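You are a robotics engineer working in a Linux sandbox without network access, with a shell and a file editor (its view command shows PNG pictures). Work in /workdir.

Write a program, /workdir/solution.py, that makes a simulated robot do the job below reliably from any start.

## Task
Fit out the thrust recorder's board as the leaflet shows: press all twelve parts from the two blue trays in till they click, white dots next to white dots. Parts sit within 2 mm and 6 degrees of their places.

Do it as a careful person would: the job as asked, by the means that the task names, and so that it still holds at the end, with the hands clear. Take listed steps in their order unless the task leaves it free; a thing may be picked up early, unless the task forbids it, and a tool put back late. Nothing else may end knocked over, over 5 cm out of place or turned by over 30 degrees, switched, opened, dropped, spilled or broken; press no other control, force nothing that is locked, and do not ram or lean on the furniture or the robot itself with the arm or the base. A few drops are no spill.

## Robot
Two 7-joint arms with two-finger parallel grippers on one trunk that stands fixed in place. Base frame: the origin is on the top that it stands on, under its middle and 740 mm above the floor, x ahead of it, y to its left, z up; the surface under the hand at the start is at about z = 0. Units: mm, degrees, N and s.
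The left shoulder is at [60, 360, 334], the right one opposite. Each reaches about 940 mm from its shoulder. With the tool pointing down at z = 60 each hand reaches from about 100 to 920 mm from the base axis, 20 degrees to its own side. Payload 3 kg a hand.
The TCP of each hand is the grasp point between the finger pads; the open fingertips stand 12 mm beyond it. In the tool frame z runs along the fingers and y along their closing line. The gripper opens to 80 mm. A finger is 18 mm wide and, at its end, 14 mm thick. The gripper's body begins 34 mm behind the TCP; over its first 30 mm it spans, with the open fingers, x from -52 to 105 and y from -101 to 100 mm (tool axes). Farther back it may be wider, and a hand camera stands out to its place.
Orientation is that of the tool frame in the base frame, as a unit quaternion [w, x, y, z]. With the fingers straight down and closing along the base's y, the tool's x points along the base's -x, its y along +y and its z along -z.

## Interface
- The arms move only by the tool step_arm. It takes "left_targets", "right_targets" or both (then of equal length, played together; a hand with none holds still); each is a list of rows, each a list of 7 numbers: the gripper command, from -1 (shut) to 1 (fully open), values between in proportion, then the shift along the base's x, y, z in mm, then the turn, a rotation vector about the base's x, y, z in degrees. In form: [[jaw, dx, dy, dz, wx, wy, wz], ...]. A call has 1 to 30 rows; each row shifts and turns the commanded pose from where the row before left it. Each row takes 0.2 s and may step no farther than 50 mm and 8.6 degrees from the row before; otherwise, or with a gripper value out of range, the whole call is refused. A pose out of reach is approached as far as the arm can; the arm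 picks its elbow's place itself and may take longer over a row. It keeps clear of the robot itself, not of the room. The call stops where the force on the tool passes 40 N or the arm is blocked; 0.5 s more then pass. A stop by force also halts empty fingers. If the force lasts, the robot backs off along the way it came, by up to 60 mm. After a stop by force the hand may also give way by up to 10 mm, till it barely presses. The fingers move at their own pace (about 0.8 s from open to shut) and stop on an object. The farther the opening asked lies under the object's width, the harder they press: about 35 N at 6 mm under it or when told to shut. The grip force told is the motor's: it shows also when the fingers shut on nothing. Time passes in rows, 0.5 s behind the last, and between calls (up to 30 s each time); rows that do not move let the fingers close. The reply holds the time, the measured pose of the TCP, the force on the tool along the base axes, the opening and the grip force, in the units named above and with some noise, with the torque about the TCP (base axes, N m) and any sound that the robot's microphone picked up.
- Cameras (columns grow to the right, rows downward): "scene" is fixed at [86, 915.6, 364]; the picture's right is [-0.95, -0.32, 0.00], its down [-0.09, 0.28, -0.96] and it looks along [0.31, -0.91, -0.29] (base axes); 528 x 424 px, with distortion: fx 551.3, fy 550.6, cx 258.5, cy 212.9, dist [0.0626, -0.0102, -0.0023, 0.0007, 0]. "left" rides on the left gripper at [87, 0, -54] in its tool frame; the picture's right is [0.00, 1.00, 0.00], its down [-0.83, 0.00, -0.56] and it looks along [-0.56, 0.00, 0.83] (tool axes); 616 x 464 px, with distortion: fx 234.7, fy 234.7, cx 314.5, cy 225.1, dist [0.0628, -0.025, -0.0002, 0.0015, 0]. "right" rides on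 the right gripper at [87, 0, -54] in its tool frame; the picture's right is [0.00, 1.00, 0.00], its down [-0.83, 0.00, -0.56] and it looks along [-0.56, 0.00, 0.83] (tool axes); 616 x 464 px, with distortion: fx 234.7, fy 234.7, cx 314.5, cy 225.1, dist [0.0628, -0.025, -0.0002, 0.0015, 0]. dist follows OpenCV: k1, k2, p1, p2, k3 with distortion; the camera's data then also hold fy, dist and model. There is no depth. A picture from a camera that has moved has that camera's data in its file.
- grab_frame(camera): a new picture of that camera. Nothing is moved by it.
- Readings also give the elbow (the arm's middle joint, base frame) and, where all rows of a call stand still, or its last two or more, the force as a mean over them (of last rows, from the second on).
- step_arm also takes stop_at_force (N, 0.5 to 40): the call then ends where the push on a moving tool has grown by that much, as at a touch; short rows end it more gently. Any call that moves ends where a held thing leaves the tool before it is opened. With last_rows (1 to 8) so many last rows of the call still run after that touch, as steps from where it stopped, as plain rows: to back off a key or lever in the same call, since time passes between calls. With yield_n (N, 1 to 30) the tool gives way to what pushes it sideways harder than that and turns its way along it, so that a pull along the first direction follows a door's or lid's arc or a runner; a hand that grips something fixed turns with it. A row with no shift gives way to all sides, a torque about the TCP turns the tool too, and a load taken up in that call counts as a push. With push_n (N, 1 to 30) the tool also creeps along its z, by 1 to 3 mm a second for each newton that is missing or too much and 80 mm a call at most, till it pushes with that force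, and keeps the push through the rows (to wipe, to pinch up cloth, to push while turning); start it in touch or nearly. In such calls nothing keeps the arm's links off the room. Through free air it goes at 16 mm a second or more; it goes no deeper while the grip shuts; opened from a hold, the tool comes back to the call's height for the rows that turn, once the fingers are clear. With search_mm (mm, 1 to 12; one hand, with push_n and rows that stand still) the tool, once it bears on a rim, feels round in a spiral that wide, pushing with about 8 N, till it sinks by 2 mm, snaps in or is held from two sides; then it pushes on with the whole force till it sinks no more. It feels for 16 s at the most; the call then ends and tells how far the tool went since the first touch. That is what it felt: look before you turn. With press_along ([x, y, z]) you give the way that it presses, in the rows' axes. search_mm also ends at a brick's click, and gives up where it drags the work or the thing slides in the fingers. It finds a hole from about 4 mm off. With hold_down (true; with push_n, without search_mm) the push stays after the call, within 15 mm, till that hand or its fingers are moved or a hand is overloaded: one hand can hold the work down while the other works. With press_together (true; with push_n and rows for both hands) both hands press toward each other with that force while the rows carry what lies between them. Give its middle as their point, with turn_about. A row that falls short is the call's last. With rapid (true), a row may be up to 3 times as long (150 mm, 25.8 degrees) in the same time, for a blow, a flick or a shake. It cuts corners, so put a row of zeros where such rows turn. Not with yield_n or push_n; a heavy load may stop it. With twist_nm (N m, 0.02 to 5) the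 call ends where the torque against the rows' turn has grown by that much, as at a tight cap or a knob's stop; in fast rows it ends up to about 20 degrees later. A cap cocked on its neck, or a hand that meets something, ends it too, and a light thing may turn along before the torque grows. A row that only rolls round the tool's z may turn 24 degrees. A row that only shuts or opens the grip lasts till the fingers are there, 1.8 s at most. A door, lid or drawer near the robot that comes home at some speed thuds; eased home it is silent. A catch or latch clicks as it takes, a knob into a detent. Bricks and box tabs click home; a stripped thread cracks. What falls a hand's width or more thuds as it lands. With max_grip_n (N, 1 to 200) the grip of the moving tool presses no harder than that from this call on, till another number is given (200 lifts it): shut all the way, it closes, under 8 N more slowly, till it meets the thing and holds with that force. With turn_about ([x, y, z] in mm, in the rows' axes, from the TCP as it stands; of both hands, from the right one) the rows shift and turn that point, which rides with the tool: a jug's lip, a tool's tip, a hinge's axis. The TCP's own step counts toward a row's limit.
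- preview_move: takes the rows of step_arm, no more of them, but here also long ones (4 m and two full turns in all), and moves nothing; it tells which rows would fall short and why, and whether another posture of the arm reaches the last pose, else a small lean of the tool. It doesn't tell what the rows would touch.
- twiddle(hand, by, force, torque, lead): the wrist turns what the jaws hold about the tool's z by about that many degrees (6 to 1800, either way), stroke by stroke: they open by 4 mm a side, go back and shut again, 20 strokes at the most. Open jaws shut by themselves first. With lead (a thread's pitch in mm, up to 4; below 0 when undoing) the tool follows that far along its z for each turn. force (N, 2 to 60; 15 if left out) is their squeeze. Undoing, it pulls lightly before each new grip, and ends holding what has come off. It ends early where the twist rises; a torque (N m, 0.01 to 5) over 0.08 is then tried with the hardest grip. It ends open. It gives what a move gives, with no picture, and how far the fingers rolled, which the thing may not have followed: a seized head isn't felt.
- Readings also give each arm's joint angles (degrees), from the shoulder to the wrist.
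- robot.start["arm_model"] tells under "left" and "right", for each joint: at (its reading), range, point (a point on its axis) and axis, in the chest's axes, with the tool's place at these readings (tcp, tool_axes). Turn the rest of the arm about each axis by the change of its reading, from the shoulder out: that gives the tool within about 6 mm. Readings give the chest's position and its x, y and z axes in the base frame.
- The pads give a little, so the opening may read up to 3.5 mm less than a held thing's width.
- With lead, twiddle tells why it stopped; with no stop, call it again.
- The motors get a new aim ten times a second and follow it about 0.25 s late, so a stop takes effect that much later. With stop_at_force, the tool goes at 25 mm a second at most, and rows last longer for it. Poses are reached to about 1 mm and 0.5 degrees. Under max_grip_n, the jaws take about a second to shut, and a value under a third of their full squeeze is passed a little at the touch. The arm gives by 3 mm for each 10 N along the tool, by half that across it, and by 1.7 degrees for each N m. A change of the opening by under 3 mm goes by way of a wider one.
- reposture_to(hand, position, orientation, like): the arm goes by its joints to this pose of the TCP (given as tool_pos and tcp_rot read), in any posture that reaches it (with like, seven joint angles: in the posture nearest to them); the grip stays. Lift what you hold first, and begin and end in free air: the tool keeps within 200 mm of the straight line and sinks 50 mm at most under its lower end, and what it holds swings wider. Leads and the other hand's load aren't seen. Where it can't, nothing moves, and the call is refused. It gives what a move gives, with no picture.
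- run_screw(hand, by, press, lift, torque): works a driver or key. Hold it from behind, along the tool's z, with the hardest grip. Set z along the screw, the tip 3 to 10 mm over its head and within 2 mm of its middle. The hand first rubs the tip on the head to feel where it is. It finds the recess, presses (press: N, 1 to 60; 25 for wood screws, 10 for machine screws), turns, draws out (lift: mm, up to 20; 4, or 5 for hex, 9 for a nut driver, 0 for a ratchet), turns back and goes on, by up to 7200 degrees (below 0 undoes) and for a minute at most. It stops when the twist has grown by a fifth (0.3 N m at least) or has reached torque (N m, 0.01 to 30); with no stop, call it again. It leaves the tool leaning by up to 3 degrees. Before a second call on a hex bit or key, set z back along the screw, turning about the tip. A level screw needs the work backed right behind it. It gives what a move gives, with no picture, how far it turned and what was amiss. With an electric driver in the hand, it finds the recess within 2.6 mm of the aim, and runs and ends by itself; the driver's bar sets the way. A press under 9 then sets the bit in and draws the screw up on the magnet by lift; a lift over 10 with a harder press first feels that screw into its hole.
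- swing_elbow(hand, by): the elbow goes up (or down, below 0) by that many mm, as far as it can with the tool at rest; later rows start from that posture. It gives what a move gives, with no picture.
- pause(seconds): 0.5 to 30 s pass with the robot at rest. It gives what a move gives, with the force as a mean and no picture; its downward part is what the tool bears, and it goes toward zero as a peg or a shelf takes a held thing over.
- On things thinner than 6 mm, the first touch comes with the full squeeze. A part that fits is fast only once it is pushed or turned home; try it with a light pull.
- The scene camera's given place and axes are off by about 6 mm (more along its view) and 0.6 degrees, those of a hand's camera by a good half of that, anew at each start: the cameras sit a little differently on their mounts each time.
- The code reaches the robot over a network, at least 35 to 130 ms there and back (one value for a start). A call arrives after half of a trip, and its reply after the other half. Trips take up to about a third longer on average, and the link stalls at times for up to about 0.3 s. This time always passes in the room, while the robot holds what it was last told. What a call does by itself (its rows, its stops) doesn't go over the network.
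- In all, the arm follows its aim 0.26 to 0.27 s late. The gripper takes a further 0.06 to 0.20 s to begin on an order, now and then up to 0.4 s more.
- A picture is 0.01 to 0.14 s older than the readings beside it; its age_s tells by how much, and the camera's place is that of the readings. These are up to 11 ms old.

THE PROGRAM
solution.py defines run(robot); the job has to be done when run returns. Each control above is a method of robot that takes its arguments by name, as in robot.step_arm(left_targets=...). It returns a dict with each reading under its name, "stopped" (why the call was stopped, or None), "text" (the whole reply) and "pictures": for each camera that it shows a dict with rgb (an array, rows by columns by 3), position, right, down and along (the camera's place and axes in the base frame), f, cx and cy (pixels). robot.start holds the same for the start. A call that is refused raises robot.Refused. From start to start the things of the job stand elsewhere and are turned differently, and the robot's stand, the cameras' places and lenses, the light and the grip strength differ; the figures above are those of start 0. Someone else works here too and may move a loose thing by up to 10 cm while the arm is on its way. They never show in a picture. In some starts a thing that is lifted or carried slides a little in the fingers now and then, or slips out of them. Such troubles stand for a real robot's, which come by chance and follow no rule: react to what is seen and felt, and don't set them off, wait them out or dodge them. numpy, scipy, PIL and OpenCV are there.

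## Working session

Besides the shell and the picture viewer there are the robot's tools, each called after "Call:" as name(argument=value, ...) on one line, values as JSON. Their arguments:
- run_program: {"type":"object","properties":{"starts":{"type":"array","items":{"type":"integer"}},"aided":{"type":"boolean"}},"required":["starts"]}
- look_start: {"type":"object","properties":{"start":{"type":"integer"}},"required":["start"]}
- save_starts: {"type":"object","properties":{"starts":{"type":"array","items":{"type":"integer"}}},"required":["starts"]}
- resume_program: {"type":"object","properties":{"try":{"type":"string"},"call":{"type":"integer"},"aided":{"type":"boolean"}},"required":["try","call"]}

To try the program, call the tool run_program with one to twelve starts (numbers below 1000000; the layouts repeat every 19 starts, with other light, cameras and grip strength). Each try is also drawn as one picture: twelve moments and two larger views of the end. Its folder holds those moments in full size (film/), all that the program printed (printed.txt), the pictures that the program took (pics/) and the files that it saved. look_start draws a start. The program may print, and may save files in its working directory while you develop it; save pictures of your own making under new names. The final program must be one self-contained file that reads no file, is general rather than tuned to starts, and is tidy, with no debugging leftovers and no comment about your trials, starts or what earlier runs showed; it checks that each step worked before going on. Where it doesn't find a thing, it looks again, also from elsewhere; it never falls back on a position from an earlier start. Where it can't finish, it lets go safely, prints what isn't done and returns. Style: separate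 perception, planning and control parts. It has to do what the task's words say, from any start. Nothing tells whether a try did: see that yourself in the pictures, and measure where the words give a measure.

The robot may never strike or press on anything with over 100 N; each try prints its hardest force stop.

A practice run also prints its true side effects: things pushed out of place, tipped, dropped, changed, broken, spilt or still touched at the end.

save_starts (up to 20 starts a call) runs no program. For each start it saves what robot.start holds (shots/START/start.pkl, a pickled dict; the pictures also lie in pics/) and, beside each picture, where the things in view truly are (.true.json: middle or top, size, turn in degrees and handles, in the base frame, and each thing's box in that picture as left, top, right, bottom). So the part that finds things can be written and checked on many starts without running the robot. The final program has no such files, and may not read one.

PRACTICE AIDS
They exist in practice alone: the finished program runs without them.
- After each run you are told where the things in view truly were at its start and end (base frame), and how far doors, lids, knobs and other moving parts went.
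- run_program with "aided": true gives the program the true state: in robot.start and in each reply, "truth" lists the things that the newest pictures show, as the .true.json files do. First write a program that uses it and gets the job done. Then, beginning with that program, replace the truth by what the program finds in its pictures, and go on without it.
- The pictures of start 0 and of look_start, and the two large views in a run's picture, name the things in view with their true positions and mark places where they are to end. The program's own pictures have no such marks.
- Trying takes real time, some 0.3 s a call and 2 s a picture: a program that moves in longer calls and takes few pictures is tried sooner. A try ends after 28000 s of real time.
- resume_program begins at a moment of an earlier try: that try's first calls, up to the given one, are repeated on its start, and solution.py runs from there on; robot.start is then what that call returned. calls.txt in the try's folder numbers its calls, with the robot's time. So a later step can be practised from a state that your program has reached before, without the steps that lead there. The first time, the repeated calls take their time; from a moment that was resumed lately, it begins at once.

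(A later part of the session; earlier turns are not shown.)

```bash
cd /workdir; cat src/a_head.py src/c_things.py src/m_room.py
```

```text
"""Fits out the thrust recorder's board: finds the twelve parts, turns them pins-down and presses them in.

The file has four parts: knowledge of the things, perception, planning and control. Units are mm, degrees and N.
"""
import collections
import copy
import functools
import itertools

import cv2
import numpy as np
from scipy.optimize import least_squares
from scipy.spatial.transform import Rotation

# ======================================================================================================================
# Geometry
# ======================================================================================================================

X, Y, Z = np.eye(3)


def first(pair):
    return pair[0]


def rot(vector):
    """Rotation matrix of a rotation vector in degrees."""
    return cv2.Rodrigues(np.radians(np.asarray(vector, float)))[0]


def rotvec(matrix):
    """Rotation vector, in degrees, of a rotation matrix."""
    return Rotation.from_matrix(matrix).as_rotvec(degrees=True)


def norm(vector):
    return float(np.linalg.norm(vector))


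def unit(vector):
    return np.asarray(vector, float) / max(norm(vector), 1e-9)


def angle_between(a, b):
    return float(np.degrees(np.arccos(np.clip(unit(a) @ unit(b), -1, 1))))


def heading(vector):
    """Direction of a vector as seen from above."""
    return float(np.degrees(np.arctan2(vector[1], vector[0])))


def wrap(angle):
    return (angle + 180) % 360 - 180


def skew(v):
    return np.array([[0, -v[2], v[1]], [v[2], 0, -v[0]], [-v[1], v[0], 0.]])


def least_turn(a, b):
    """The smallest rotation that takes direction a to direction b."""
    return rot(unit(np.cross(a, b)) * angle_between(a, b))


class Pose:
    """A rigid placement. `a @ b` chains two of them, `a(points)` maps points."""

    def __init__(self, p=(0, 0, 0), R=np.eye(3)):
        self.p, self.R = np.array(p, float), np.array(R, float)

    def __matmul__(self, other):
        return Pose(self(other.p), self.R @ other.R)

    def __call__(self, points):
        return np.asarray(points, float) @ self.R.T + self.p

    def inv(self):
        return Pose(-self.p @ self.R, self.R.T)

    def shifted(self, shift):
        return Pose(self.p + shift, self.R)

    def nudged(self, twist):
        """Shifted by twist[:3] and turned about its own origin by twist[3:], both in the outer axes."""
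        return Pose(self.p + twist[:3], rot(twist[3:]) @ self.R)

    def twist_to(self, other):
        return np.r_[other.p - self.p, rotvec(other.R @ self.R.T)]

    def at_height(self, z):
        return Pose([self.p[0], self.p[1], z], self.R)


# A part's frame: z up from the tips of its pins, x along its length, and its white dot toward -x, -y.
# The board's frame: z up from the table, x and y to the right and up as in the leaflet's picture from above.

PIN_LENGTH = 5.
DECK_Z, SOCKET_Z, SHAFT_Z = 18., 24.5, 36.
BOARD_SIZE = np.array([216., 146.])
TRAY_SIZE, TRAY_FLOOR_Z, TRAY_RIM_Z, TRAY_RIM_WIDTH = 220., 4., 14., 4.
FINGER_REACH, FINGER_WIDTH, FINGER_THICKNESS, FULL_OPENING = 12., 18., 14., 80.


class Kind:
    """A kind of part. `body` is the box that the fingers hold, `key` the turn after which it fits again."""

    def __init__(self, name, colour, solids, body, key=360, is_round=False, seat_z=SOCKET_Z - PIN_LENGTH):
        self.name, self.colour, self.shape = name, colour, Shape(solids)
        length, width, z0, z1 = body
        self.body = np.array([[-length / 2, -width / 2, z0], [length / 2, width / 2, z1]])
        self.key, self.is_round, self.seat_z = key, is_round, seat_z
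        self.height = self.shape.bounds[1, 2]
        self.height_in_the_middle = max(solid.high[2] for solid in solids if solid.low[0] < 8 and solid.high[0] > -8)
        self.radius = norm(np.ptp(self.shape.bounds, axis=0)) / 2
        self.is_flat = z1 - z0 < 3

    def spins(self):
        """The turns about its own axis after which the part looks and fits the same."""
        return [rot(Z * turn) for turn in range(0, 360, self.key)]

    def turn_between(self, one, two):
        return min(norm(rotvec(one.R @ spin @ two.R.T)) for spin in self.spins())


def pins(count, pitch, rows):
    return [block('pin', (k - (count - 1) / 2) * pitch, y, .7, .7, 0, PIN_LENGTH, plain=True)
            for k in range(count) for y in rows]


def dotted(solid, x, y):
    return solid.mark('dot', circle(x, y, solid.high[2], 1.75), Z)


def module(name, colour, length, width, pin_count, fittings):
    rows = (2.5 - width / 2, width / 2 - 2.5)
    solids = pins(pin_count, 2.54, rows)
    solids += [block('black', 0, y, length - 5, 2.5, PIN_LENGTH, 7.5, plain=True) for y in rows]
    solids += [dotted(block(colour, 0, 0, length - .1, width - .1, 7.5, 9.1), 2.4 - length / 2, 2.3 - width / 2)]
    solids += [block(material, x, 0, a, b, 9.1, 9.1 + rise) for material, x, a, b, rise in fittings]
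    return Kind(name, colour, solids, (length, width, 7.5, 9.1))


def plug_body():
    body = dotted(block('green', 0, 0, 20.8, 11.6, 5, 19.8), -8.1, -3.6)
    for x in (np.arange(4) - 1.5) * 5.1:
        body.mark('green', circle(x, 1.4, 19.8, 1.9), Z)
        body.mark('hole', rectangle([x, -5.8, 10.9], 1.55 * X, 2.15 * Z), -Y)
    return body


AMPLIFIER = module('amplifier', 'green', 30, 20, 9, [('black', 0, 10, 5.1, 1.6), ('tan', 10, 3.1, 6, 1.5)])
CURRENT = module('current module', 'red', 26, 18, 8, [('black', 2, 10.4, 8.2, 3.5), ('metal', 10, 3, 8, 1.8)])
CLOCK = module('clock module', 'purple', 24, 22, 7, [('metal', 2, 13.1, 11.9, 3.4)])
DISPLAY = module('display', 'teal', 42, 26, 14, [('glass', 1.6, 33.5, 15.7, 2.3)])
PROCESSOR = module('processor', 'blue', 44, 19, 15,
                   [('metal', -17.8, 8, 7.6, 3.8), ('black', 2.9, 7, 7, 1.2), ('white', 12.9, 4, 5, 2)])
RELAY = Kind('relay', 'orange', pins(3, 6.2, (-5.4, 5.4)) + [dotted(block('orange', 0, 0, 18.8, 15.4, 5.5, 20.4), -6.4, -4.9)],
             (19, 15.5, 5.5, 20.5))
BUZZER = Kind('buzzer', 'black', pins(2, 6.2, (0,)) + [dotted(drum('black', 0, 0, 6.8, 5.3, 14.9), -3.25, -3.25).mark(
    'metal', circle(0, 0, 14.9, 1.2), Z)],
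              (14, 14, 5, 15), is_round=True)
PLUG = Kind('terminal plug', 'green', pins(4, 5.1, (0,)) + [plug_body()], (21, 12, 5, 20))
FUSE = Kind('fuse', 'yellow', [block('metal', x, 0, 4.7, .8, 0, 5.5, plain=True) for x in (-4.7, 4.7)]
            + [block('yellow', 0, 0, 18.3, 3.6, 5.5, 15.3), block('yellow', 0, 0, 19, 5, 15.3, 17.2)],
            (19, 5, 5.5, 17.2), key=180)
KNOB = Kind('knob', 'metal', [drum('ribs', 0, 0, 8.5, 0, 12.6), drum('cap', 0, 0, 8.1, 12.6, 14.6)],
            (17, 17, 0, 14.6), key=15, is_round=True, seat_z=26.)
KINDS = (AMPLIFIER, CURRENT, FUSE, CLOCK, PROCESSOR, RELAY, BUZZER, DISPLAY, PLUG, KNOB)


class Socket:
    """A place on the board: `shape` is what stands there, `seat` the pose of the part once it is home."""

    def __init__(self, label, kind, x, y, material=None, length=0., rows=(0,), dot=None):
        self.label, self.kind, self.seat = label, kind, Pose([x, y, kind.seat_z])
        if material is None:
            solids = [block('metal', x, y, 12, 12, DECK_Z, SOCKET_Z), drum('metal', x, y, 3, SOCKET_Z, 34.5, 12)]
        else:
            solids = [block(material, x, y + row, length, 4.85, DECK_Z, SOCKET_Z).mark(
                'gold', rectangle([x, y + row, SOCKET_Z], (length / 2 - 2.4) * X, Y), Z) for row in rows]
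        if dot:
            solids.append(Solid('white', [(circle(x - dot[0], y - dot[1], DECK_Z, 1.75), Z, 'mark')]))
        self.shape = Shape(solids)
        self.fitted = Shape([solid for solid in solids if solid.high[2] <= SOCKET_Z]
                            + [solid.shifted(self.seat.p) for solid in kind.shape.solids if solid.high[2] > 5.6])


def double_socket(label, kind, x, y):
    length, width = np.ceil(2 * kind.body[1, :2])
    return Socket(label, kind, x, y, 'black', length - 1.6, (2.5 - width / 2, width / 2 - 2.5),
                  (length / 2 + 3, width / 2 + 1))


SOCKETS = (  # in the order of the leaflet's steps
    double_socket('THRUST', AMPLIFIER, -68, 44),
    double_socket('TORQUE', AMPLIFIER, -22, 44),
    Socket('FUSE', FUSE, 70, 44, 'white', 19),
    double_socket('CURRENT', CURRENT, 24, 44),
    double_socket('CLOCK', CLOCK, -14, 0),
    double_socket('CPU', PROCESSOR, -66, 0),
    double_socket('RELAY', RELAY, 30, 0),
    Socket('BUZZER', BUZZER, -6, -44, 'black', 11.4, dot=(8, 7)),
    double_socket('DISPLAY', DISPLAY, -60, -44),
    Socket('MOTOR', PLUG, 74, 0, 'green', 20.4, dot=(13.5, 7)),
    Socket('POWER', PLUG, 74, -44, 'green', 20.4, dot=(13.5, 7)),
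    Socket('MENU', KNOB, 33, -44),
)
DECK = Shape([block('deck', 0, 0, 208, 138, 16.4, DECK_Z)])
BOARD_BASE = Shape([block('metal', 0, 0, *BOARD_SIZE, 0, DECK_Z)])
TRAY = Shape([block('tray', 0, 0, TRAY_SIZE, TRAY_SIZE, 0, TRAY_FLOOR_Z)]
             + [block('tray', *(axis * sign * (TRAY_SIZE - TRAY_RIM_WIDTH) / 2),
                      *(TRAY_SIZE - axis * (TRAY_SIZE - TRAY_RIM_WIDTH)), TRAY_FLOOR_Z, TRAY_RIM_Z)
                for axis in np.eye(2) for sign in (1, -1)])
TRAY_STANDS = (Shape([block('tray', 60 * sign, 42 * sign, 24, 9, TRAY_FLOOR_Z, 11.5) for sign in (1, -1)]),
               Shape([block('tray', 60 * sign, -42 * sign, 9, 24, TRAY_FLOOR_Z, 11.5) for sign in (1, -1)]))
LEAFLET_WIDTH, LEAFLET_DEPTH, LEAFLET_LEAN = 420., 193., Pose(R=rot(Y * 31))
LEAFLET = Shape([block('white', 90, 0, 180, LEAFLET_WIDTH, 0, 310)])


def finger_solids(opening):
    """The two fingers in the tool's frame: tip, middle and root."""
    pieces = ((0, FINGER_THICKNESS, FINGER_WIDTH, -9, FINGER_REACH), (6, 21, 20, -22, -9), (8, 28, 22, -36, -22))
    return [block('hand', 0, side * (opening / 2 + (inner + outer) / 2), width, outer - inner, z0, z1)
            for side in (-1, 1) for inner, outer, width, z0, z1 in pieces]


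HAND_SOLIDS = [block('hand', 0, 0, 42, 204, -108, -34), block('hand', -36, 0, 32, 36, -84, -43),
               block('hand', 97, 0, 36, 34, -82, -46), block('hand', 52, 0, 60, 12, -102, -70)]
WRIST_SOLIDS = [block('hand', 0, 0, 100, 100, -270, -108)]


class Paint:
    """How a material looks: its usual colour, how much shading changes it, and how much white glare it may add."""

    def __init__(self, colour, shading=.25, glare=.05, tint=.07):
        self.colour = np.array(colour, np.float32)
        spread = shading ** 2 * np.outer(colour, colour) + glare ** 2 + np.diag((tint * self.colour) ** 2 + .015 ** 2)
        self.root = np.linalg.cholesky(np.linalg.inv(spread)).astype(np.float32)

    def likelihood(self, image):
        return np.exp(-.5 * (((image - self.colour) @ self.root) ** 2).sum(-1)) * np.prod(np.diag(self.root)) / 15.75


PAINTS = {
    'white': Paint((.9, .88, .85), .2, .02, .05), 'dot': Paint((.9, .88, .85), .25, .02, .05),
    'metal': Paint((.74, .71, .7), .1, .24, .04),
    'cap': Paint((.71, .68, .64), .05, .22, .03), 'ribs': Paint((.33, .28, .23), .3, .05, .2),
    'black': Paint((.22, .21, .2), .05, .08, .07), 'glass': Paint((.16, .16, .17), .05, .12, .03),
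    'pin': Paint((.5, .42, .28), .35, .07, .15), 'hole': Paint((.18, .27, .18), .4, .04, .12),
    'gold': Paint((.36, .33, .24), .33, .07, .2), 'tan': Paint((.64, .53, .35), .19, .04, .04),
    'green': Paint((.29, .54, .33), .2, .08, .05), 'red': Paint((.62, .27, .25), .2, .15, .03),
    'blue': Paint((.26, .34, .59), .17, .08, .03), 'purple': Paint((.39, .29, .49), .15, .09, .05),
    'teal': Paint((.27, .5, .49), .23, .13, .03), 'orange': Paint((.84, .44, .24), .24, .1, .03),
    'yellow': Paint((.86, .72, .23), .25, .13, .03), 'deck': Paint((.47, .32, .22), .2, .06, .04),
    'tray': Paint((.52, .64, .73), .2, .07, .02), 'wood': Paint((.62, .47, .31), .2, .05, .02),
}


# ======================================================================================================================
# Planning: what stands where
# ======================================================================================================================

class Boxes:
    """A set of boxes, each with its middle, its axes (as columns) and its half sizes."""

    def __init__(self, middles=(), axes=(), halves=()):
        self.middles, self.halves = np.reshape(middles, (-1, 3)), np.reshape(halves, (-1, 3))
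        self.axes = np.reshape(axes, (-1, 3, 3))
        self.extents = np.einsum('nij,nj->ni', abs(self.axes), self.halves)

    @classmethod
    def between(cls, low, high, margin=0.):
        low, high = np.reshape(low, (-1, 3)), np.reshape(high, (-1, 3))
        return cls((low + high) / 2, [np.eye(3)] * len(low), (high - low) / 2 + margin)

    @classmethod
    def round(cls, shape, margin=0.):
        return cls.between(shape.low, shape.high, margin)

    @classmethod
    def column(cls, place, radius, z0, z1):
        return cls([[*place[:2], (z0 + z1) / 2]] * 3, [rot(Z * turn) for turn in (0, 60, 120)],
                   [[radius, .58 * radius, (z1 - z0) / 2]] * 3)

    @classmethod
    def rod(cls, start, end):
        return cls((start + end) / 2, least_turn(Z, end - start), [2, 2, norm(end - start) / 2])

    def at(self, pose):
        return Boxes(pose(self.middles), pose.R @ self.axes, self.halves)

    def __add__(self, other):
        return Boxes(*(np.concatenate(pair) for pair in zip((self.middles, self.axes, self.halves),
                                                            (other.middles, other.axes, other.halves))))

    def bottom(self):
        return float((self.middles - self.extents)[:, 2].min())

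    def gap(self, other, enough=10.):
        """A lower bound of the distance between the two sets, up to `enough`; below zero where they overlap."""
        apart = abs(self.middles[:, None] - other.middles) - self.extents[:, None] - other.extents
        i, j = np.nonzero(apart.max(2) < enough)
        if not len(i):
            return enough
        one, two = self.axes[i].transpose(0, 2, 1), other.axes[j].transpose(0, 2, 1)
        lines = np.concatenate([one, two, np.cross(one[:, :, None], two[:, None]).reshape(-1, 9, 3)], axis=1)
        lengths = np.linalg.norm(lines, axis=2)
        gaps = (abs(lines @ (self.middles[i] - other.middles[j])[..., None])
                - abs(lines @ self.axes[i]) @ self.halves[i][..., None]
                - abs(lines @ other.axes[j]) @ other.halves[j][..., None])[..., 0]
        return min(enough, float(np.where(lengths > .05, gaps / np.maximum(lengths, .05), -np.inf).max(1).min()))


SHOULDERS = {'left': np.array([60., 360, 334]), 'right': np.array([60., -360, 334])}
ROBOT_BOXES = (Boxes.column(SHOULDERS['left'], 72, 0, 400) + Boxes.column(SHOULDERS['right'], 72, 0, 400)
               + Boxes.between([-100, -70, 0], [65, 70, 900]))
HAND_BOXES = Boxes.round(Shape(HAND_SOLIDS), 2.) + Boxes.round(Shape(WRIST_SOLIDS), 5.)
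CLUTTER_HEIGHT = 80.


@functools.lru_cache(maxsize=None)
def hand_boxes(opening):
    return Boxes.round(Shape(finger_solids(opening))) + HAND_BOXES


def boxes_over(mask, chart, height, band=10):
    """Boxes of one height that cover a mask on a chart."""
    lows, highs = [], []
    for column in range(0, mask.shape[1], band):
        steps = np.flatnonzero(np.diff(np.r_[0, mask[:, column:column + band].any(1), 0]))
        for start, end in steps.reshape(-1, 2):
            used = column + np.flatnonzero(mask[start:end, column:column + band].any(0))
            lows.append(chart.places([used[0], start]))
            highs.append(chart.places([used[-1], end], height))
    return Boxes.between(lows, highs, 5.)


def standing_bounds(shape):
    """The bounds of what stands up from the deck in a socket's shape."""
    tall = shape.high[:, 2] > DECK_Z
    return shape.low[tall].min(0), shape.high[tall].max(0)


class Part:
    """A loose part: at first only a place and the kinds that it may be, after a close look its kind and pose."""

    def __init__(self, kinds, place, is_likely=True):
        self.kinds, self.place, self.is_likely = kinds, place, is_likely
        self.pose, self.views = None, []

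    @property
    def kind(self):
        return self.kinds[0]

    def identify(self, kind, pose, views):
        self.kinds, self.place, self.is_likely = (kind,), pose(kind.shape.middle), True
        self.pose, self.views = pose, views

    def forget(self, shift=0.):
        self.place, self.pose, self.views = self.place + shift * FLAT[:3], None, []

    def is_piece_of(self, other):
        """Whether this is only a spot on another part that has been looked at closely."""
        if other is self or other.pose is None or (self.pose and self.kind.radius >= other.kind.radius):
            return False
        return Boxes.column(self.place, 1, self.place[2] - 3, self.place[2] + 3).gap(other.boxes()) < 0

    def boxes(self):
        if self.pose is None:
            return Boxes.column(self.place, max(kind.radius for kind in self.kinds) + 2, 0, 26)
        return Boxes.between(*self.kind.shape.bounds, .3).at(self.pose)


class Scene:
    """All that is known about the table."""

    def __init__(self):
        self.board, self.leaflet, self.seated = None, None, []
        self.trays, self.parts = [], []
        self.bulky, self.small = ROBOT_BOXES, Boxes()

    def note_leaflet(self, overview, margin):
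        self.leaflet = overview.find_leaflet()
        self.bulky = (ROBOT_BOXES + Boxes.round(LEAFLET, margin).at(self.leaflet @ LEAFLET_LEAN)
                      + Boxes.between([LEAFLET_DEPTH + 15, -2000, 0], [600, 2000, 2000]).at(self.leaflet))

    def note_all(self, overview):
        """Takes in all that a new survey shows."""
        self.note_leaflet(overview, 4.)
        self.trays = overview.find_trays()
        self.small = Boxes()
        for tray in self.trays:
            stands, pose = overview.find_stands(tray)
            self.small += Boxes.between(TRAY.low[1:], TRAY.high[1:], .3).at(tray) + Boxes.round(stands, .3).at(pose)
        leaflet = grow(overview.covered_by(LEAFLET, self.leaflet @ LEAFLET_LEAN, 10), 2)
        board = grow(overview.footprint(BOARD_BASE, self.board), 2)
        trays = [grow(overview.footprint(TRAY, tray), 5) for tray in self.trays]
        bulk, clutter = overview.find_clutter(np.any([leaflet, grow(board, 5)] + trays, axis=0))
        right, left = overview.find_table()
        self.bulky += (boxes_over(clutter, overview.chart, CLUTTER_HEIGHT)
                       + Boxes.between([[-500, left, 0], [-500, right - 500, 0]], [[900, left + 500, 2000], [900, right, 2000]]))
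        weight = np.select([leaflet | bulk, grow(clutter, 5), board], [0, .2, .5], 1)
        found = sorted(overview.find_parts(weight, self.known(), self.seated), key=first, reverse=True)
        self.parts = [Part(kinds, place, is_likely) for strength, kinds, place, is_likely in found
                      if strength > (.08 if is_likely else .2)]

    def note_part(self, part, finding, views):
        """Takes in a close look at a part. If it seems to lie about on the floor, it most likely does."""
        kind, pose = finding.kind, finding.pose
        height = lowest(kind, pose) - self.floor_at(pose(kind.shape.middle))
        part.identify(kind, pose.shifted(-.7 * height * Z * (height < 2.5)), views)
        self.parts = [one for one in self.parts if not any(one.is_piece_of(other) for other in self.parts)]

    def known(self, without=None):
        """The shapes and poses of the board and of the parts that have been looked at closely."""
        return ([(shape, self.board) for shape in [BOARD_BASE, DECK] + board_shapes(self.seated)]
                + [(part.kind.shape, part.pose) for part in self.parts if part.pose and part is not without])

    def obstacles(self, without=None):
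        """All that a hand must keep clear of, but for one part or socket. The table and the trays' floors are left out."""
        boxes = self.bulky + self.small
        if self.board:
            bounds = np.array([BOARD_BASE.bounds] + [standing_bounds(shape) for socket, shape
                                                     in zip(SOCKETS, board_shapes(self.seated)) if socket is not without])
            boxes += Boxes.between(bounds[:, 0], bounds[:, 1]).at(self.board)
        return sum((part.boxes() for part in self.parts if part.is_likely and part is not without), boxes)

    def floor_at(self, place):
        """The height of what a part at this place would stand on."""
        def is_over(shape, pose):
            return bool((abs(pose.inv()(place)[:2]) < shape.bounds[1, :2]).all())

        on_tray = any(is_over(TRAY, tray) for tray in self.trays)
        return self.board.p[2] + (DECK_Z if is_over(BOARD_BASE, self.board) else TRAY_FLOOR_Z if on_tray else 0)


# ======================================================================================================================
# Planning: ways for the hands
# ======================================================================================================================

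DOWN = np.diag([-1., 1, -1])
WRIST_MIDDLE, WRIST_RANGE = {'left': -45., 'right': 45.}, 160.
NEAREST_REACH, FARTHEST_REACH = 252., 790.


def side_of(hand):
    return np.sign(SHOULDERS[hand][1])


def other_hand(hand):
    return 'left' if hand == 'right' else 'right'


def hand_turn(yaw, tilt=0., roll=0.):
    """The tool's axes: fingers down, tilted with the camera's side down, rolled with one finger down, and turned."""
    return rot(Z * yaw) @ rot(X * roll) @ rot(-Y * tilt) @ DOWN


def yaw_of(pose):
    return heading(pose.R[:, 1]) - 90


def bearing(hand, point):
    return heading(point - SHOULDERS[hand])


def wrist_turn(hand, pose):
    """How far the wrist is turned from the middle of its range."""
    return wrap(yaw_of(pose) - bearing(hand, pose.p) - WRIST_MIDDLE[hand])


def radius_of(hand, pose):
    """How far the wrist stands out from the shoulder, as seen from above."""
    return norm((pose.p - 200 * pose.R[:, 2] - SHOULDERS[hand])[:2])


def strain(hand, pose):
    """How awkward a pose is for an arm: nothing in the middle of its reach, infinite beyond it."""
    radius, turn = radius_of(hand, pose), abs(wrist_turn(hand, pose))
    if not NEAREST_REACH < radius < FARTHEST_REACH or turn > WRIST_RANGE:
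        return np.inf
    return (turn / 130) ** 4 + max(0, 310 - radius) / 30 + max(0, radius - 560) / 100


def easiest_strain(hand, place):
    return min(3., strain(hand, Pose(place, hand_turn(bearing(hand, place) + WRIST_MIDDLE[hand]))))


def sweep(hand, start, end, pace=20., turn=4.):
    """Poses from one to another, on a way that keeps off the shoulder and doesn't wind the wrist up."""
    shoulder = SHOULDERS[hand]
    turns = [wrist_turn(hand, pose) + WRIST_MIDDLE[hand] for pose in (start, end)]
    leans = [rotvec(rot(-Z * yaw_of(pose)) @ pose.R @ DOWN) for pose in (start, end)]
    least = min(norm((pose.p - shoulder)[:2]) for pose in (start, end))
    swing = abs(turns[1] - turns[0] + wrap(bearing(hand, end.p) - bearing(hand, start.p))) + norm(leans[1] - leans[0])
    count = int(np.ceil(max(norm(end.p - start.p) / pace, swing / turn, 1)))
    poses = []
    for share in np.arange(1, count) / count:
        out = start.p + share * (end.p - start.p) - shoulder
        out[:2] *= max(1, min(least, 320) / norm(out[:2]))
        yaw = heading(out) + turns[0] + share * (turns[1] - turns[0])
        poses.append(Pose(shoulder + out, rot(Z * yaw) @ rot(leans[0] + share * (leans[1] - leans[0])) @ DOWN))
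    return poses + [end]


def through(hand, marks, **steps):
    return [pose for a, b in zip(marks, marks[1:]) if norm(a.twist_to(b)) > .01 for pose in sweep(hand, a, b, **steps)] or marks[-1:]


def marks_between(start, end, height):
    """Up, over and down."""
    return [start, start.at_height(max(height, start.p[2])), end.at_height(max(height, end.p[2])), end]


def routes(hand, start, end, body, obstacles):
    """Ways between two poses on which the body keeps clear: straight, else up and over, else by the middle of the reach."""
    def clearance(pose):
        boxes = body.at(pose)
        return min(boxes.gap(obstacles), boxes.bottom() - 20)

    needed = min(8., clearance(start) - .5, clearance(end) - .5)
    choices = [marks_between(start, end, height) for height in (0,) * (norm(end.p - start.p) < 120) + (100, 160, 240, 340)]
    ahead = np.mean([bearing(hand, pose.p) for pose in (start, end)])
    for height in (170, 330):
        middle = Pose(SHOULDERS[hand] * FLAT[:3] + rot(Z * ahead) @ [350, 0, height], hand_turn(ahead + WRIST_MIDDLE[hand]))
        marks = marks_between(start, end, 100)
        choices.append(marks[:2] + [middle] + marks[2:])
    tried = set()
    for marks in choices:
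        heights = tuple(round(mark.p[2]) for mark in marks)
        if heights not in tried:
            tried.add(heights)
            way = through(hand, marks)
            if all(clearance(pose) > needed for pose in way):
                yield way[::-2][::-1]
```

```bash
cd /workdir; cat src/n_sight.py src/o_holds.py src/p_plans.py
```

```text
# ======================================================================================================================
# Planning: where to look from
# ======================================================================================================================

EYE_PLACE, EYE_SLANT = np.array([87., 0, -54]), 34.
HANDOVER_STATIONS = (  # where a hand stops on its way to a part that is held out to it, in its own axes; with choices
    ((0, 0, -110),), ((-45, 0, -70), (0, 0, -110)), ((0, 0, -22),))


def vantage(target, yaw, tilt, slant, distance, aside=0.):
    """The tool's pose from which its camera sees a target from that distance, and that far from straight above."""
    turn = hand_turn(yaw, tilt)
    return Pose(target - distance * hand_turn(yaw, slant) @ rot(X * aside)[:, 2] - turn @ EYE_PLACE, turn)


def overhead_poses(y, xs=(390, 350, 310)):
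    """Poses for a look straight down from high above, the best first."""
    return [vantage(np.array([x, y, 0]), 0, -EYE_SLANT, 0, 340) for x in xs]


def parking_pose(hand, board):
    side = side_of(hand)
    return Pose([430, side * max(300, 340 + side * (board.p[1] if board else 0)), 470], DOWN)


def calibration_poses(hand, board):
    """For each of several quite different views of the board, the poses that would do, the best first."""
    ahead = bearing(hand, board.p) / 3
    wishes = ((0, -32, 0, 50), (0, 8, 0, -50), (-75, -15, 0, 0), (-35, -30, -40, -40), (35, 0, -20, 40), (75, -15, 0, 0))
    return [[vantage(board.p + [x, y, DECK_Z], ahead + yaw * share, tilt, tilt + EYE_SLANT - 4, distance)
             for distance, share in ((155, 1), (185, 1), (185, .6), (230, .6))] for yaw, tilt, x, y in wishes]


def new_angle_on(place, finding, views):
    """A measure of misfit for the direction of a look: first from above, then unlike the others and at the part's top."""
    top = finding.pose.R[:, 2] if finding else Z

    def misfit(direction):
        if not views:
            return angle_between(direction, Z)
        nearest = min(angle_between(direction, view.camera.p - place) for view in views)
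        return 1.5 * max(0, 38 - nearest) + (abs(top[2]) < .7) * max(0, angle_between(direction, top) - 55)

    return misfit


def close_poses(scene, tools, target, misfit, liked):
    """Hands and poses for a close look at a place, the best first.

    `tools` has each hand's present pose, `misfit` tells by how many degrees a direction to look from is off the wish.
    """
    choices = []
    for yaw, tilt, dip, aside, distance in itertools.product(range(-180, 180, 30), (12, 0, -20, -35, -50), (4, -12, -30),
                                                             (0, 25, -25), (130, 170, 220)):
        pose = vantage(target, yaw, tilt, tilt + EYE_SLANT + dip, distance, aside)
        direction = pose(EYE_PLACE) - target
        if angle_between(direction, Z) < 52:
            cost = misfit(direction) / 7 + (distance - 130) / 25 + (abs(dip) + abs(aside)) / 30 + abs(tilt + 10) / 40
            for hand, tool in tools.items():
                swing = abs(wrist_turn(hand, pose) - wrist_turn(hand, tool))
                choices.append((cost + strain(hand, pose) + swing / 120 + 3 * (hand != liked), hand, pose))
    obstacles, seen = scene.obstacles(), collections.Counter()
    for cost, hand, pose in sorted(choices, key=first):
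        body, eye, turn = hand_boxes(FULL_OPENING).at(pose), pose(EYE_PLACE), (hand, *pose.R.round(2).flat)
        if (np.isfinite(cost) and seen[turn] < 2 and body.bottom() > 30 and body.gap(obstacles) > 6
                and Boxes.rod(eye, target + 20 * unit(eye - target)).gap(scene.bulky) > 0):
            seen[turn] += 1
            yield hand, pose


# ======================================================================================================================
# Planning: how to hold a part
# ======================================================================================================================

class Hold:
    """A way to hold a part from one side: the tool's pose in its frame, the width held and the opening to come with."""

    def __init__(self, side, tool, width, play, cost):
        self.side, self.tool, self.width, self.cost = side, tool, width, cost
        self.opening = int(round(width + 2 * play))


def extent(kind, direction):
    """Half the size of a part's body along a direction of its own frame."""
    half = np.ptp(kind.body, axis=0) / 2
    if kind.is_round:
        return half[0] * norm(direction[:2]) + half[2] * abs(direction[2])
    return half @ abs(direction)


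def upper_side(kind, pose):
    """The side of a part that faces up, as a direction in its own frame."""
    up = pose.R[2]
    if kind.is_round and abs(up[2]) < .7:
        return unit(up * [1, 1, 0])
    axis = abs(up * [1, 1, 1 + .6 * kind.is_flat]).argmax()
    return np.eye(3)[axis] * np.sign(up[axis])


def closing_lines(kind, side):
    """The directions in which the fingers can close when they come from that side."""
    if abs(side[2]) > .7:
        return [rot(Z * turn)[:, 1] for turn in range(0, 360, 15 if kind.is_round else 90)]
    return [np.cross(side, Z), np.cross(Z, side), Z, -Z]


def hold_at(kind, side, line, bite, slide=0., tilt=0., play=4., cost=0.):
    """Fingers that come from a side, close along a line and reach `bite` past the body's near face."""
    across = np.cross(side, line)
    turn = np.array([across, line, -side]).T @ rot(-Y * tilt)
    lowest_corner = FINGER_REACH * abs(turn[:, 2] @ side) + FINGER_WIDTH / 2 * abs(turn[:, 0] @ side)
    place = (kind.body.mean(0) + side * (extent(kind, side) - bite + lowest_corner)
             + across * (slide - 9 * turn[:, 2] @ across))
    width = 2 * extent(kind, line)
    if abs(line[2]) > .7:
        place, width = place - Z * (kind.body[:, 2].mean() - kind.height / 2), kind.height
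    return Hold(side, Pose(place, turn), width, play, cost)


def bites(kind, side):
    """How far the fingers may reach down a part, the firmest first."""
    if kind.is_flat and abs(side[2]) > .7:
        return [3.4] if side[2] > 0 else [4.3, 2.6]
    full = 2 * extent(kind, side) - (1.5 if abs(side[2]) > .7 else .9)
    shallow = (9.5,) if kind.is_round and abs(side[2]) < .7 else (6.5, 3.8)
    return [min(full, 12.)] + [bite for bite in shallow if bite < full - 1]


def holds(kind, side, tilts, farthest):
    """The holds on a part from one side with these tilts, off its middle by so much at most; the best first."""
    found = []
    for line in closing_lines(kind, side):
        room = extent(kind, np.cross(side, line))
        steps = [step for step in (3, 6, 9, 13) if step <= min(farthest, room + 2 * (not kind.is_round))]
        for (rank, bite), slide, tilt, play in itertools.product(enumerate(bites(kind, side)), [0] + steps + [-step for step in steps],
                                                                 tilts, (4., 2.)):
            cost = (rank + abs(slide) / 4 + abs(tilt) / 12 + (4 - play) / 1.5 + 4 * (abs(line[2]) > .7)
                    + (extent(kind, line) > room + 1) * (2 if room < 4 else .5))
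            deeper = kind.is_flat * (side[2] > .7) * min(abs(tilt) / 12, 3)
            found.append(hold_at(kind, side, line, bite + deeper, slide, tilt, play, cost))
    return sorted(found, key=lambda hold: hold.cost)


def handover_holds(kind, side):
    """Pairs of holds for turning a part pins-down: one hand has it from the given side, the other takes it from above."""
    pairs, half = [], extent(kind, Z)
    for line, flip, play in itertools.product(closing_lines(kind, side), (1, -1), (4., 2.)):
        if abs(line[2]) > .7:
            continue
        cost = (4 - play) / 1.5
        if kind.is_flat:
            givers = [hold_at(kind, side, line, bite, play=play) for bite in bites(kind, side)] * int(side[2] < -.7)
            taker = hold_at(kind, Z, flip * np.cross(Z, line), bites(kind, Z)[0])
        else:
            taker = hold_at(kind, Z, flip * line, half - .5)
            if side[2] < -.7:
                givers = [hold_at(kind, side, line, half - 1, play=play)]
            else:
                camera_up = np.cross(side, line)[2]
                givers = [hold_at(kind, side, line, bites(kind, side)[0], -camera_up * (FINGER_WIDTH / 2 + 1), play=play)]
                cost += 2 * (camera_up > 0) + (taker.tool.R[:, 0] @ side > 0)
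        for rank, giver in enumerate(givers):
            if HAND_BOXES.at(giver.tool).gap(HAND_BOXES.at(taker.tool)) > 2:
                giver.cost = cost + rank
                pairs.append((giver, taker))
    return sorted(pairs, key=lambda pair: pair[0].cost)


def meeting_poses(giver_hand, giver, taker):
    """Poses of a part in mid-air at which the two hands, leaning toward each other, could both hold it."""
    one, two = -giver.tool.R[:, 2], -taker.tool.R[:, 2]
    toward = unit(one - two)
    if norm(one + two) > .5:
        ups, heights = [unit(one + two)], (140, 220)
    else:
        cameras = giver.tool.R[:, 0] + taker.tool.R[:, 0]
        ups, heights = [unit(cameras if norm(cameras) > .5 else giver.tool.R[:, 0]) * sign for sign in (1, -1)], (200, 300)
    for spin, z, x, up in itertools.product((0, 25, -25, 50, -50), heights, (400, 350, 300), ups):
        outward = rot(Z * spin) @ Y * side_of(giver_hand)
        turn = np.array([outward, Z, np.cross(outward, Z)]).T @ np.array([toward, up, np.cross(toward, up)])
        yield Pose([x, 0, z], turn)


# ======================================================================================================================
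# Planning: what to do with a part. Each function gives its choices, the best first; the arm's reach is asked later.
# ======================================================================================================================

def approach(tool):
    """The poses by which a hand leaves a part that it has gripped: straight up, then back along its fingers."""
    lifted = tool.shifted(16 * Z)
    return [lifted, lifted.shifted(26 * unit(Z - tool.R[:, 2]))]


def room_for(tool, opening, obstacles, floor=0.):
    """How much room the open hand has at a pose and on its way there; below zero if it would touch something."""
    body = hand_boxes(opening)
    if body.at(tool).bottom() < floor + .3:
        return -1.
    room = body.at(tool).gap(obstacles)
    return room if room < 0 else min([room] + [body.at(pose).gap(obstacles) for pose in approach(tool)])


def tightness(room):
    return np.inf if room < .4 else max(0., 3 - room) * .7


def pick_choices(scene, part, options):
    """Those of the holds that a hand can take on a part where it lies: (cost, hand, hold)."""
    obstacles, floor = scene.obstacles(part), lowest(part.kind, part.pose)
    choices, counts = [], collections.Counter()
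    for hold in options:
        tool, turn = part.pose @ hold.tool, tuple(hold.tool.R.round(2).flat)
        strains = {hand: strain(hand, tool) for hand in SHOULDERS}
        if counts[turn] < 6 and min(strains.values()) < np.inf and tool.R[2, 2] < -.5:
            cost = hold.cost + tightness(room_for(tool, hold.opening, obstacles, floor))
            counts[turn] += cost < np.inf
            choices += [(cost + strains[hand], hand, hold) for hand in SHOULDERS if cost + strains[hand] < np.inf]
    return sorted(choices, key=first)


def one_of_each_turn(choices):
    """The best choice for each hand and each way of turning it."""
    best = {}
    for choice in sorted(choices, key=first):
        best.setdefault((choice[1], *choice[2].tool.R.round(2).flat), choice)
    return [choice[1:] for choice in best.values()]


def seat_choices(scene, socket, hand, grip, opening, coming_from=None):
    """The poses of the part, in the board's frame, at which a hand with that grip can seat it: (cost, pose)."""
    obstacles = scene.obstacles(socket)
    choices = []
    for spin in socket.kind.spins():
        seat = socket.seat @ Pose(R=spin)
        tool = scene.board @ seat @ grip.inv()
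        cost = strain(hand, tool)
        if cost < np.inf:
            swing = abs(wrist_turn(hand, tool) - wrist_turn(hand, coming_from or tool))
            choices.append((cost + swing / 150 + tightness(room_for(tool, opening, obstacles) + .5), seat))
    return sorted((choice for choice in choices if choice[0] < np.inf), key=first)


def direct_plans(scene, part, socket, liked):
    """Ways for one hand to take an upright part and seat it: (hand, hold, the tool's pose at the socket)."""
    plans = []
    for cost, hand, hold in pick_choices(scene, part, holds(part.kind, Z, (0, 12, -12), 3))[:60]:
        for more, seat in seat_choices(scene, socket, hand, hold.tool.inv(), hold.opening)[:1]:
            plans.append((cost + more + .7 * (hand != liked), hand, hold, scene.board @ seat @ hold.tool))
    return one_of_each_turn(plans)[:12]


def handover_plans(scene, part, socket):
    """Ways to turn a part pins-down between the hands: (first hand, its hold, the other's hold, where they meet, seats)."""
    pairs = dict(handover_holds(part.kind, upper_side(part.kind, part.pose)))
    obstacles, plans = scene.obstacles(part), []
    for cost, hand, giver in pick_choices(scene, part, list(pairs)):
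        taker, other = pairs[giver], other_hand(hand)
        seats = seat_choices(scene, socket, other, taker.tool.inv(), taker.opening)[:1]
        if not seats and not (part.kind.is_flat or part.kind.is_round or part.kind is RELAY):
            continue
        meetings = (meeting for meeting in meeting_poses(hand, giver, taker) if all(
            abs(wrist_turn(name, meeting @ hold.tool)) < WRIST_RANGE
            and (hand_boxes(hold.opening) + HAND_BOXES.at(Pose([-20, 0, -80]))).at(meeting @ hold.tool).gap(obstacles) > 8
            for name, hold in ((hand, giver), (other, taker))))
        ends = [scene.board @ seat @ taker.tool for _, seat in seats]
        for rank, meeting in enumerate(itertools.islice(meetings, 0, 24, 3)):
            plans.append((cost + (seats[0][0] if seats else 4) + rank, hand, giver, taker, meeting, ends))
    return [plan[1:] for plan in sorted(plans, key=first)[:40]]


def move_plans(scene, part):
    """Any way at all to take a part, so as to put it down where there is more room: (hand, hold)."""
    options = holds(part.kind, upper_side(part.kind, part.pose), (0, 15, -15, 30, -30, 45, -45), 13)
    return one_of_each_turn(pick_choices(scene, part, options))[:30]


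def resting_tools(scene, hand, tool, kind, grip, hold):
    """Poses of the tool at which a held part lies level at a roomy place, with the side up that the hand came from."""
    rest = least_turn(hold.side, Z) if hold.side[2] > -.7 else rot(X * 180)
    obstacles, spots = scene.obstacles(), []
    for x, y in itertools.product(range(190, 470, 20), range(-330, 340, 20)):
        spot = np.array([x, y + scene.board.p[1] / 2, 0.])
        if (Boxes.column(spot, kind.radius + 24, 0, 50) + Boxes.column(spot, 115, 55, 130)).gap(obstacles, 1.) > 0:
            spots.append((sum(easiest_strain(name, spot) for name in SHOULDERS) + norm((spot - tool.p)[:2]) / 300, spot))
    for _, spot in sorted(spots, key=first)[:40:4]:
        choices = []
        for turn in range(0, 360, 45):
            lying = Pose(R=rot(Z * (heading(scene.board.R[:, 0]) + turn)) @ rest)
            lying = lying.shifted(spot - lying(kind.shape.middle) * FLAT[:3] + Z * (scene.floor_at(spot) - lowest(kind, lying)))
            goal = lying @ grip.inv()
            if room_for(goal, hold.opening + 4, obstacles, -5) > 3:
                choices.append((strain(hand, goal) + abs(wrist_turn(hand, goal)) / 100 + abs(wrap(turn)) / 200, goal))
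        yield from (goal for cost, goal in sorted(choices, key=first)[:2] if cost < np.inf)


def drag_plans(scene, part):
    """Ways to draw a part out of a corner under the shut fingertips: (hand, the tool's pose on the part, the shift)."""
    obstacles, own = scene.obstacles(part), part.boxes()
    top = part.pose(part.kind.shape.corners)[:, 2].max()
    middle = np.r_[part.pose(part.kind.body.mean(0))[:2], top]
    nearest = min(SHOULDERS.values(), key=lambda shoulder: norm(shoulder - middle))
    shifts = []
    for turn in range(0, 360, 15):
        shift = rot(Z * turn) @ X * 28
        rooms = [own.at(Pose(share * shift)).gap(obstacles, 20.) for share in (0, .3, .6, 1)]
        if min(rooms[1:]) > min(rooms[0], 1.) - .5:
            outward = unit((middle - nearest) * FLAT[:3]) @ shift * (norm((middle - nearest)[:2]) < 270)
            shifts.append((rooms[-1] + outward, shift))
    plans = []
    for rank, (_, shift) in enumerate(sorted(shifts, key=first, reverse=True)[:3]):
        for yaw, tilt, roll, ahead in itertools.product(range(0, 360, 30), (0, -25, -45, 25, 45), (0, 25, -25), (0, 6)):
            turn = hand_turn(yaw, tilt, roll)
            tips = rectangle(FINGER_REACH * Z, FINGER_WIDTH / 2 * X, FINGER_THICKNESS * Y) @ turn.T
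            tool = Pose(middle + ahead * unit(shift) - tips[tips[:, 2] < tips[:, 2].min() + 1].mean(0), turn)
            strains = {hand: strain(hand, tool) for hand in SHOULDERS}
            if min(strains.values()) < np.inf and min(room_for(pose, 0, obstacles) for pose in (tool, tool.shifted(shift))) > .2:
                plans += [(strains[hand] + rank / 2 + abs(tilt) / 15 + abs(roll) / 8 + ahead / 4, hand, tool, shift)
                          for hand in SHOULDERS if strains[hand] < np.inf]
    return [plan[1:] for plan in sorted(plans, key=first)[:120:2]]


def pushing_tools(scene, socket, hand, top):
    """Poses at which the shut fingertips rest on the middle of a socket's place, at that height above the table."""
    obstacles, choices = scene.obstacles(socket), []
    for turn in range(0, 360, 90):
        tool = scene.board @ Pose([*socket.seat.p[:2], top + FINGER_REACH], hand_turn(turn))
        choices.append((strain(hand, tool) + tightness(room_for(tool, 0, obstacles)) + turn % 180 / 30, tool))
    return [tool for cost, tool in sorted(choices, key=first) if cost < np.inf]
```

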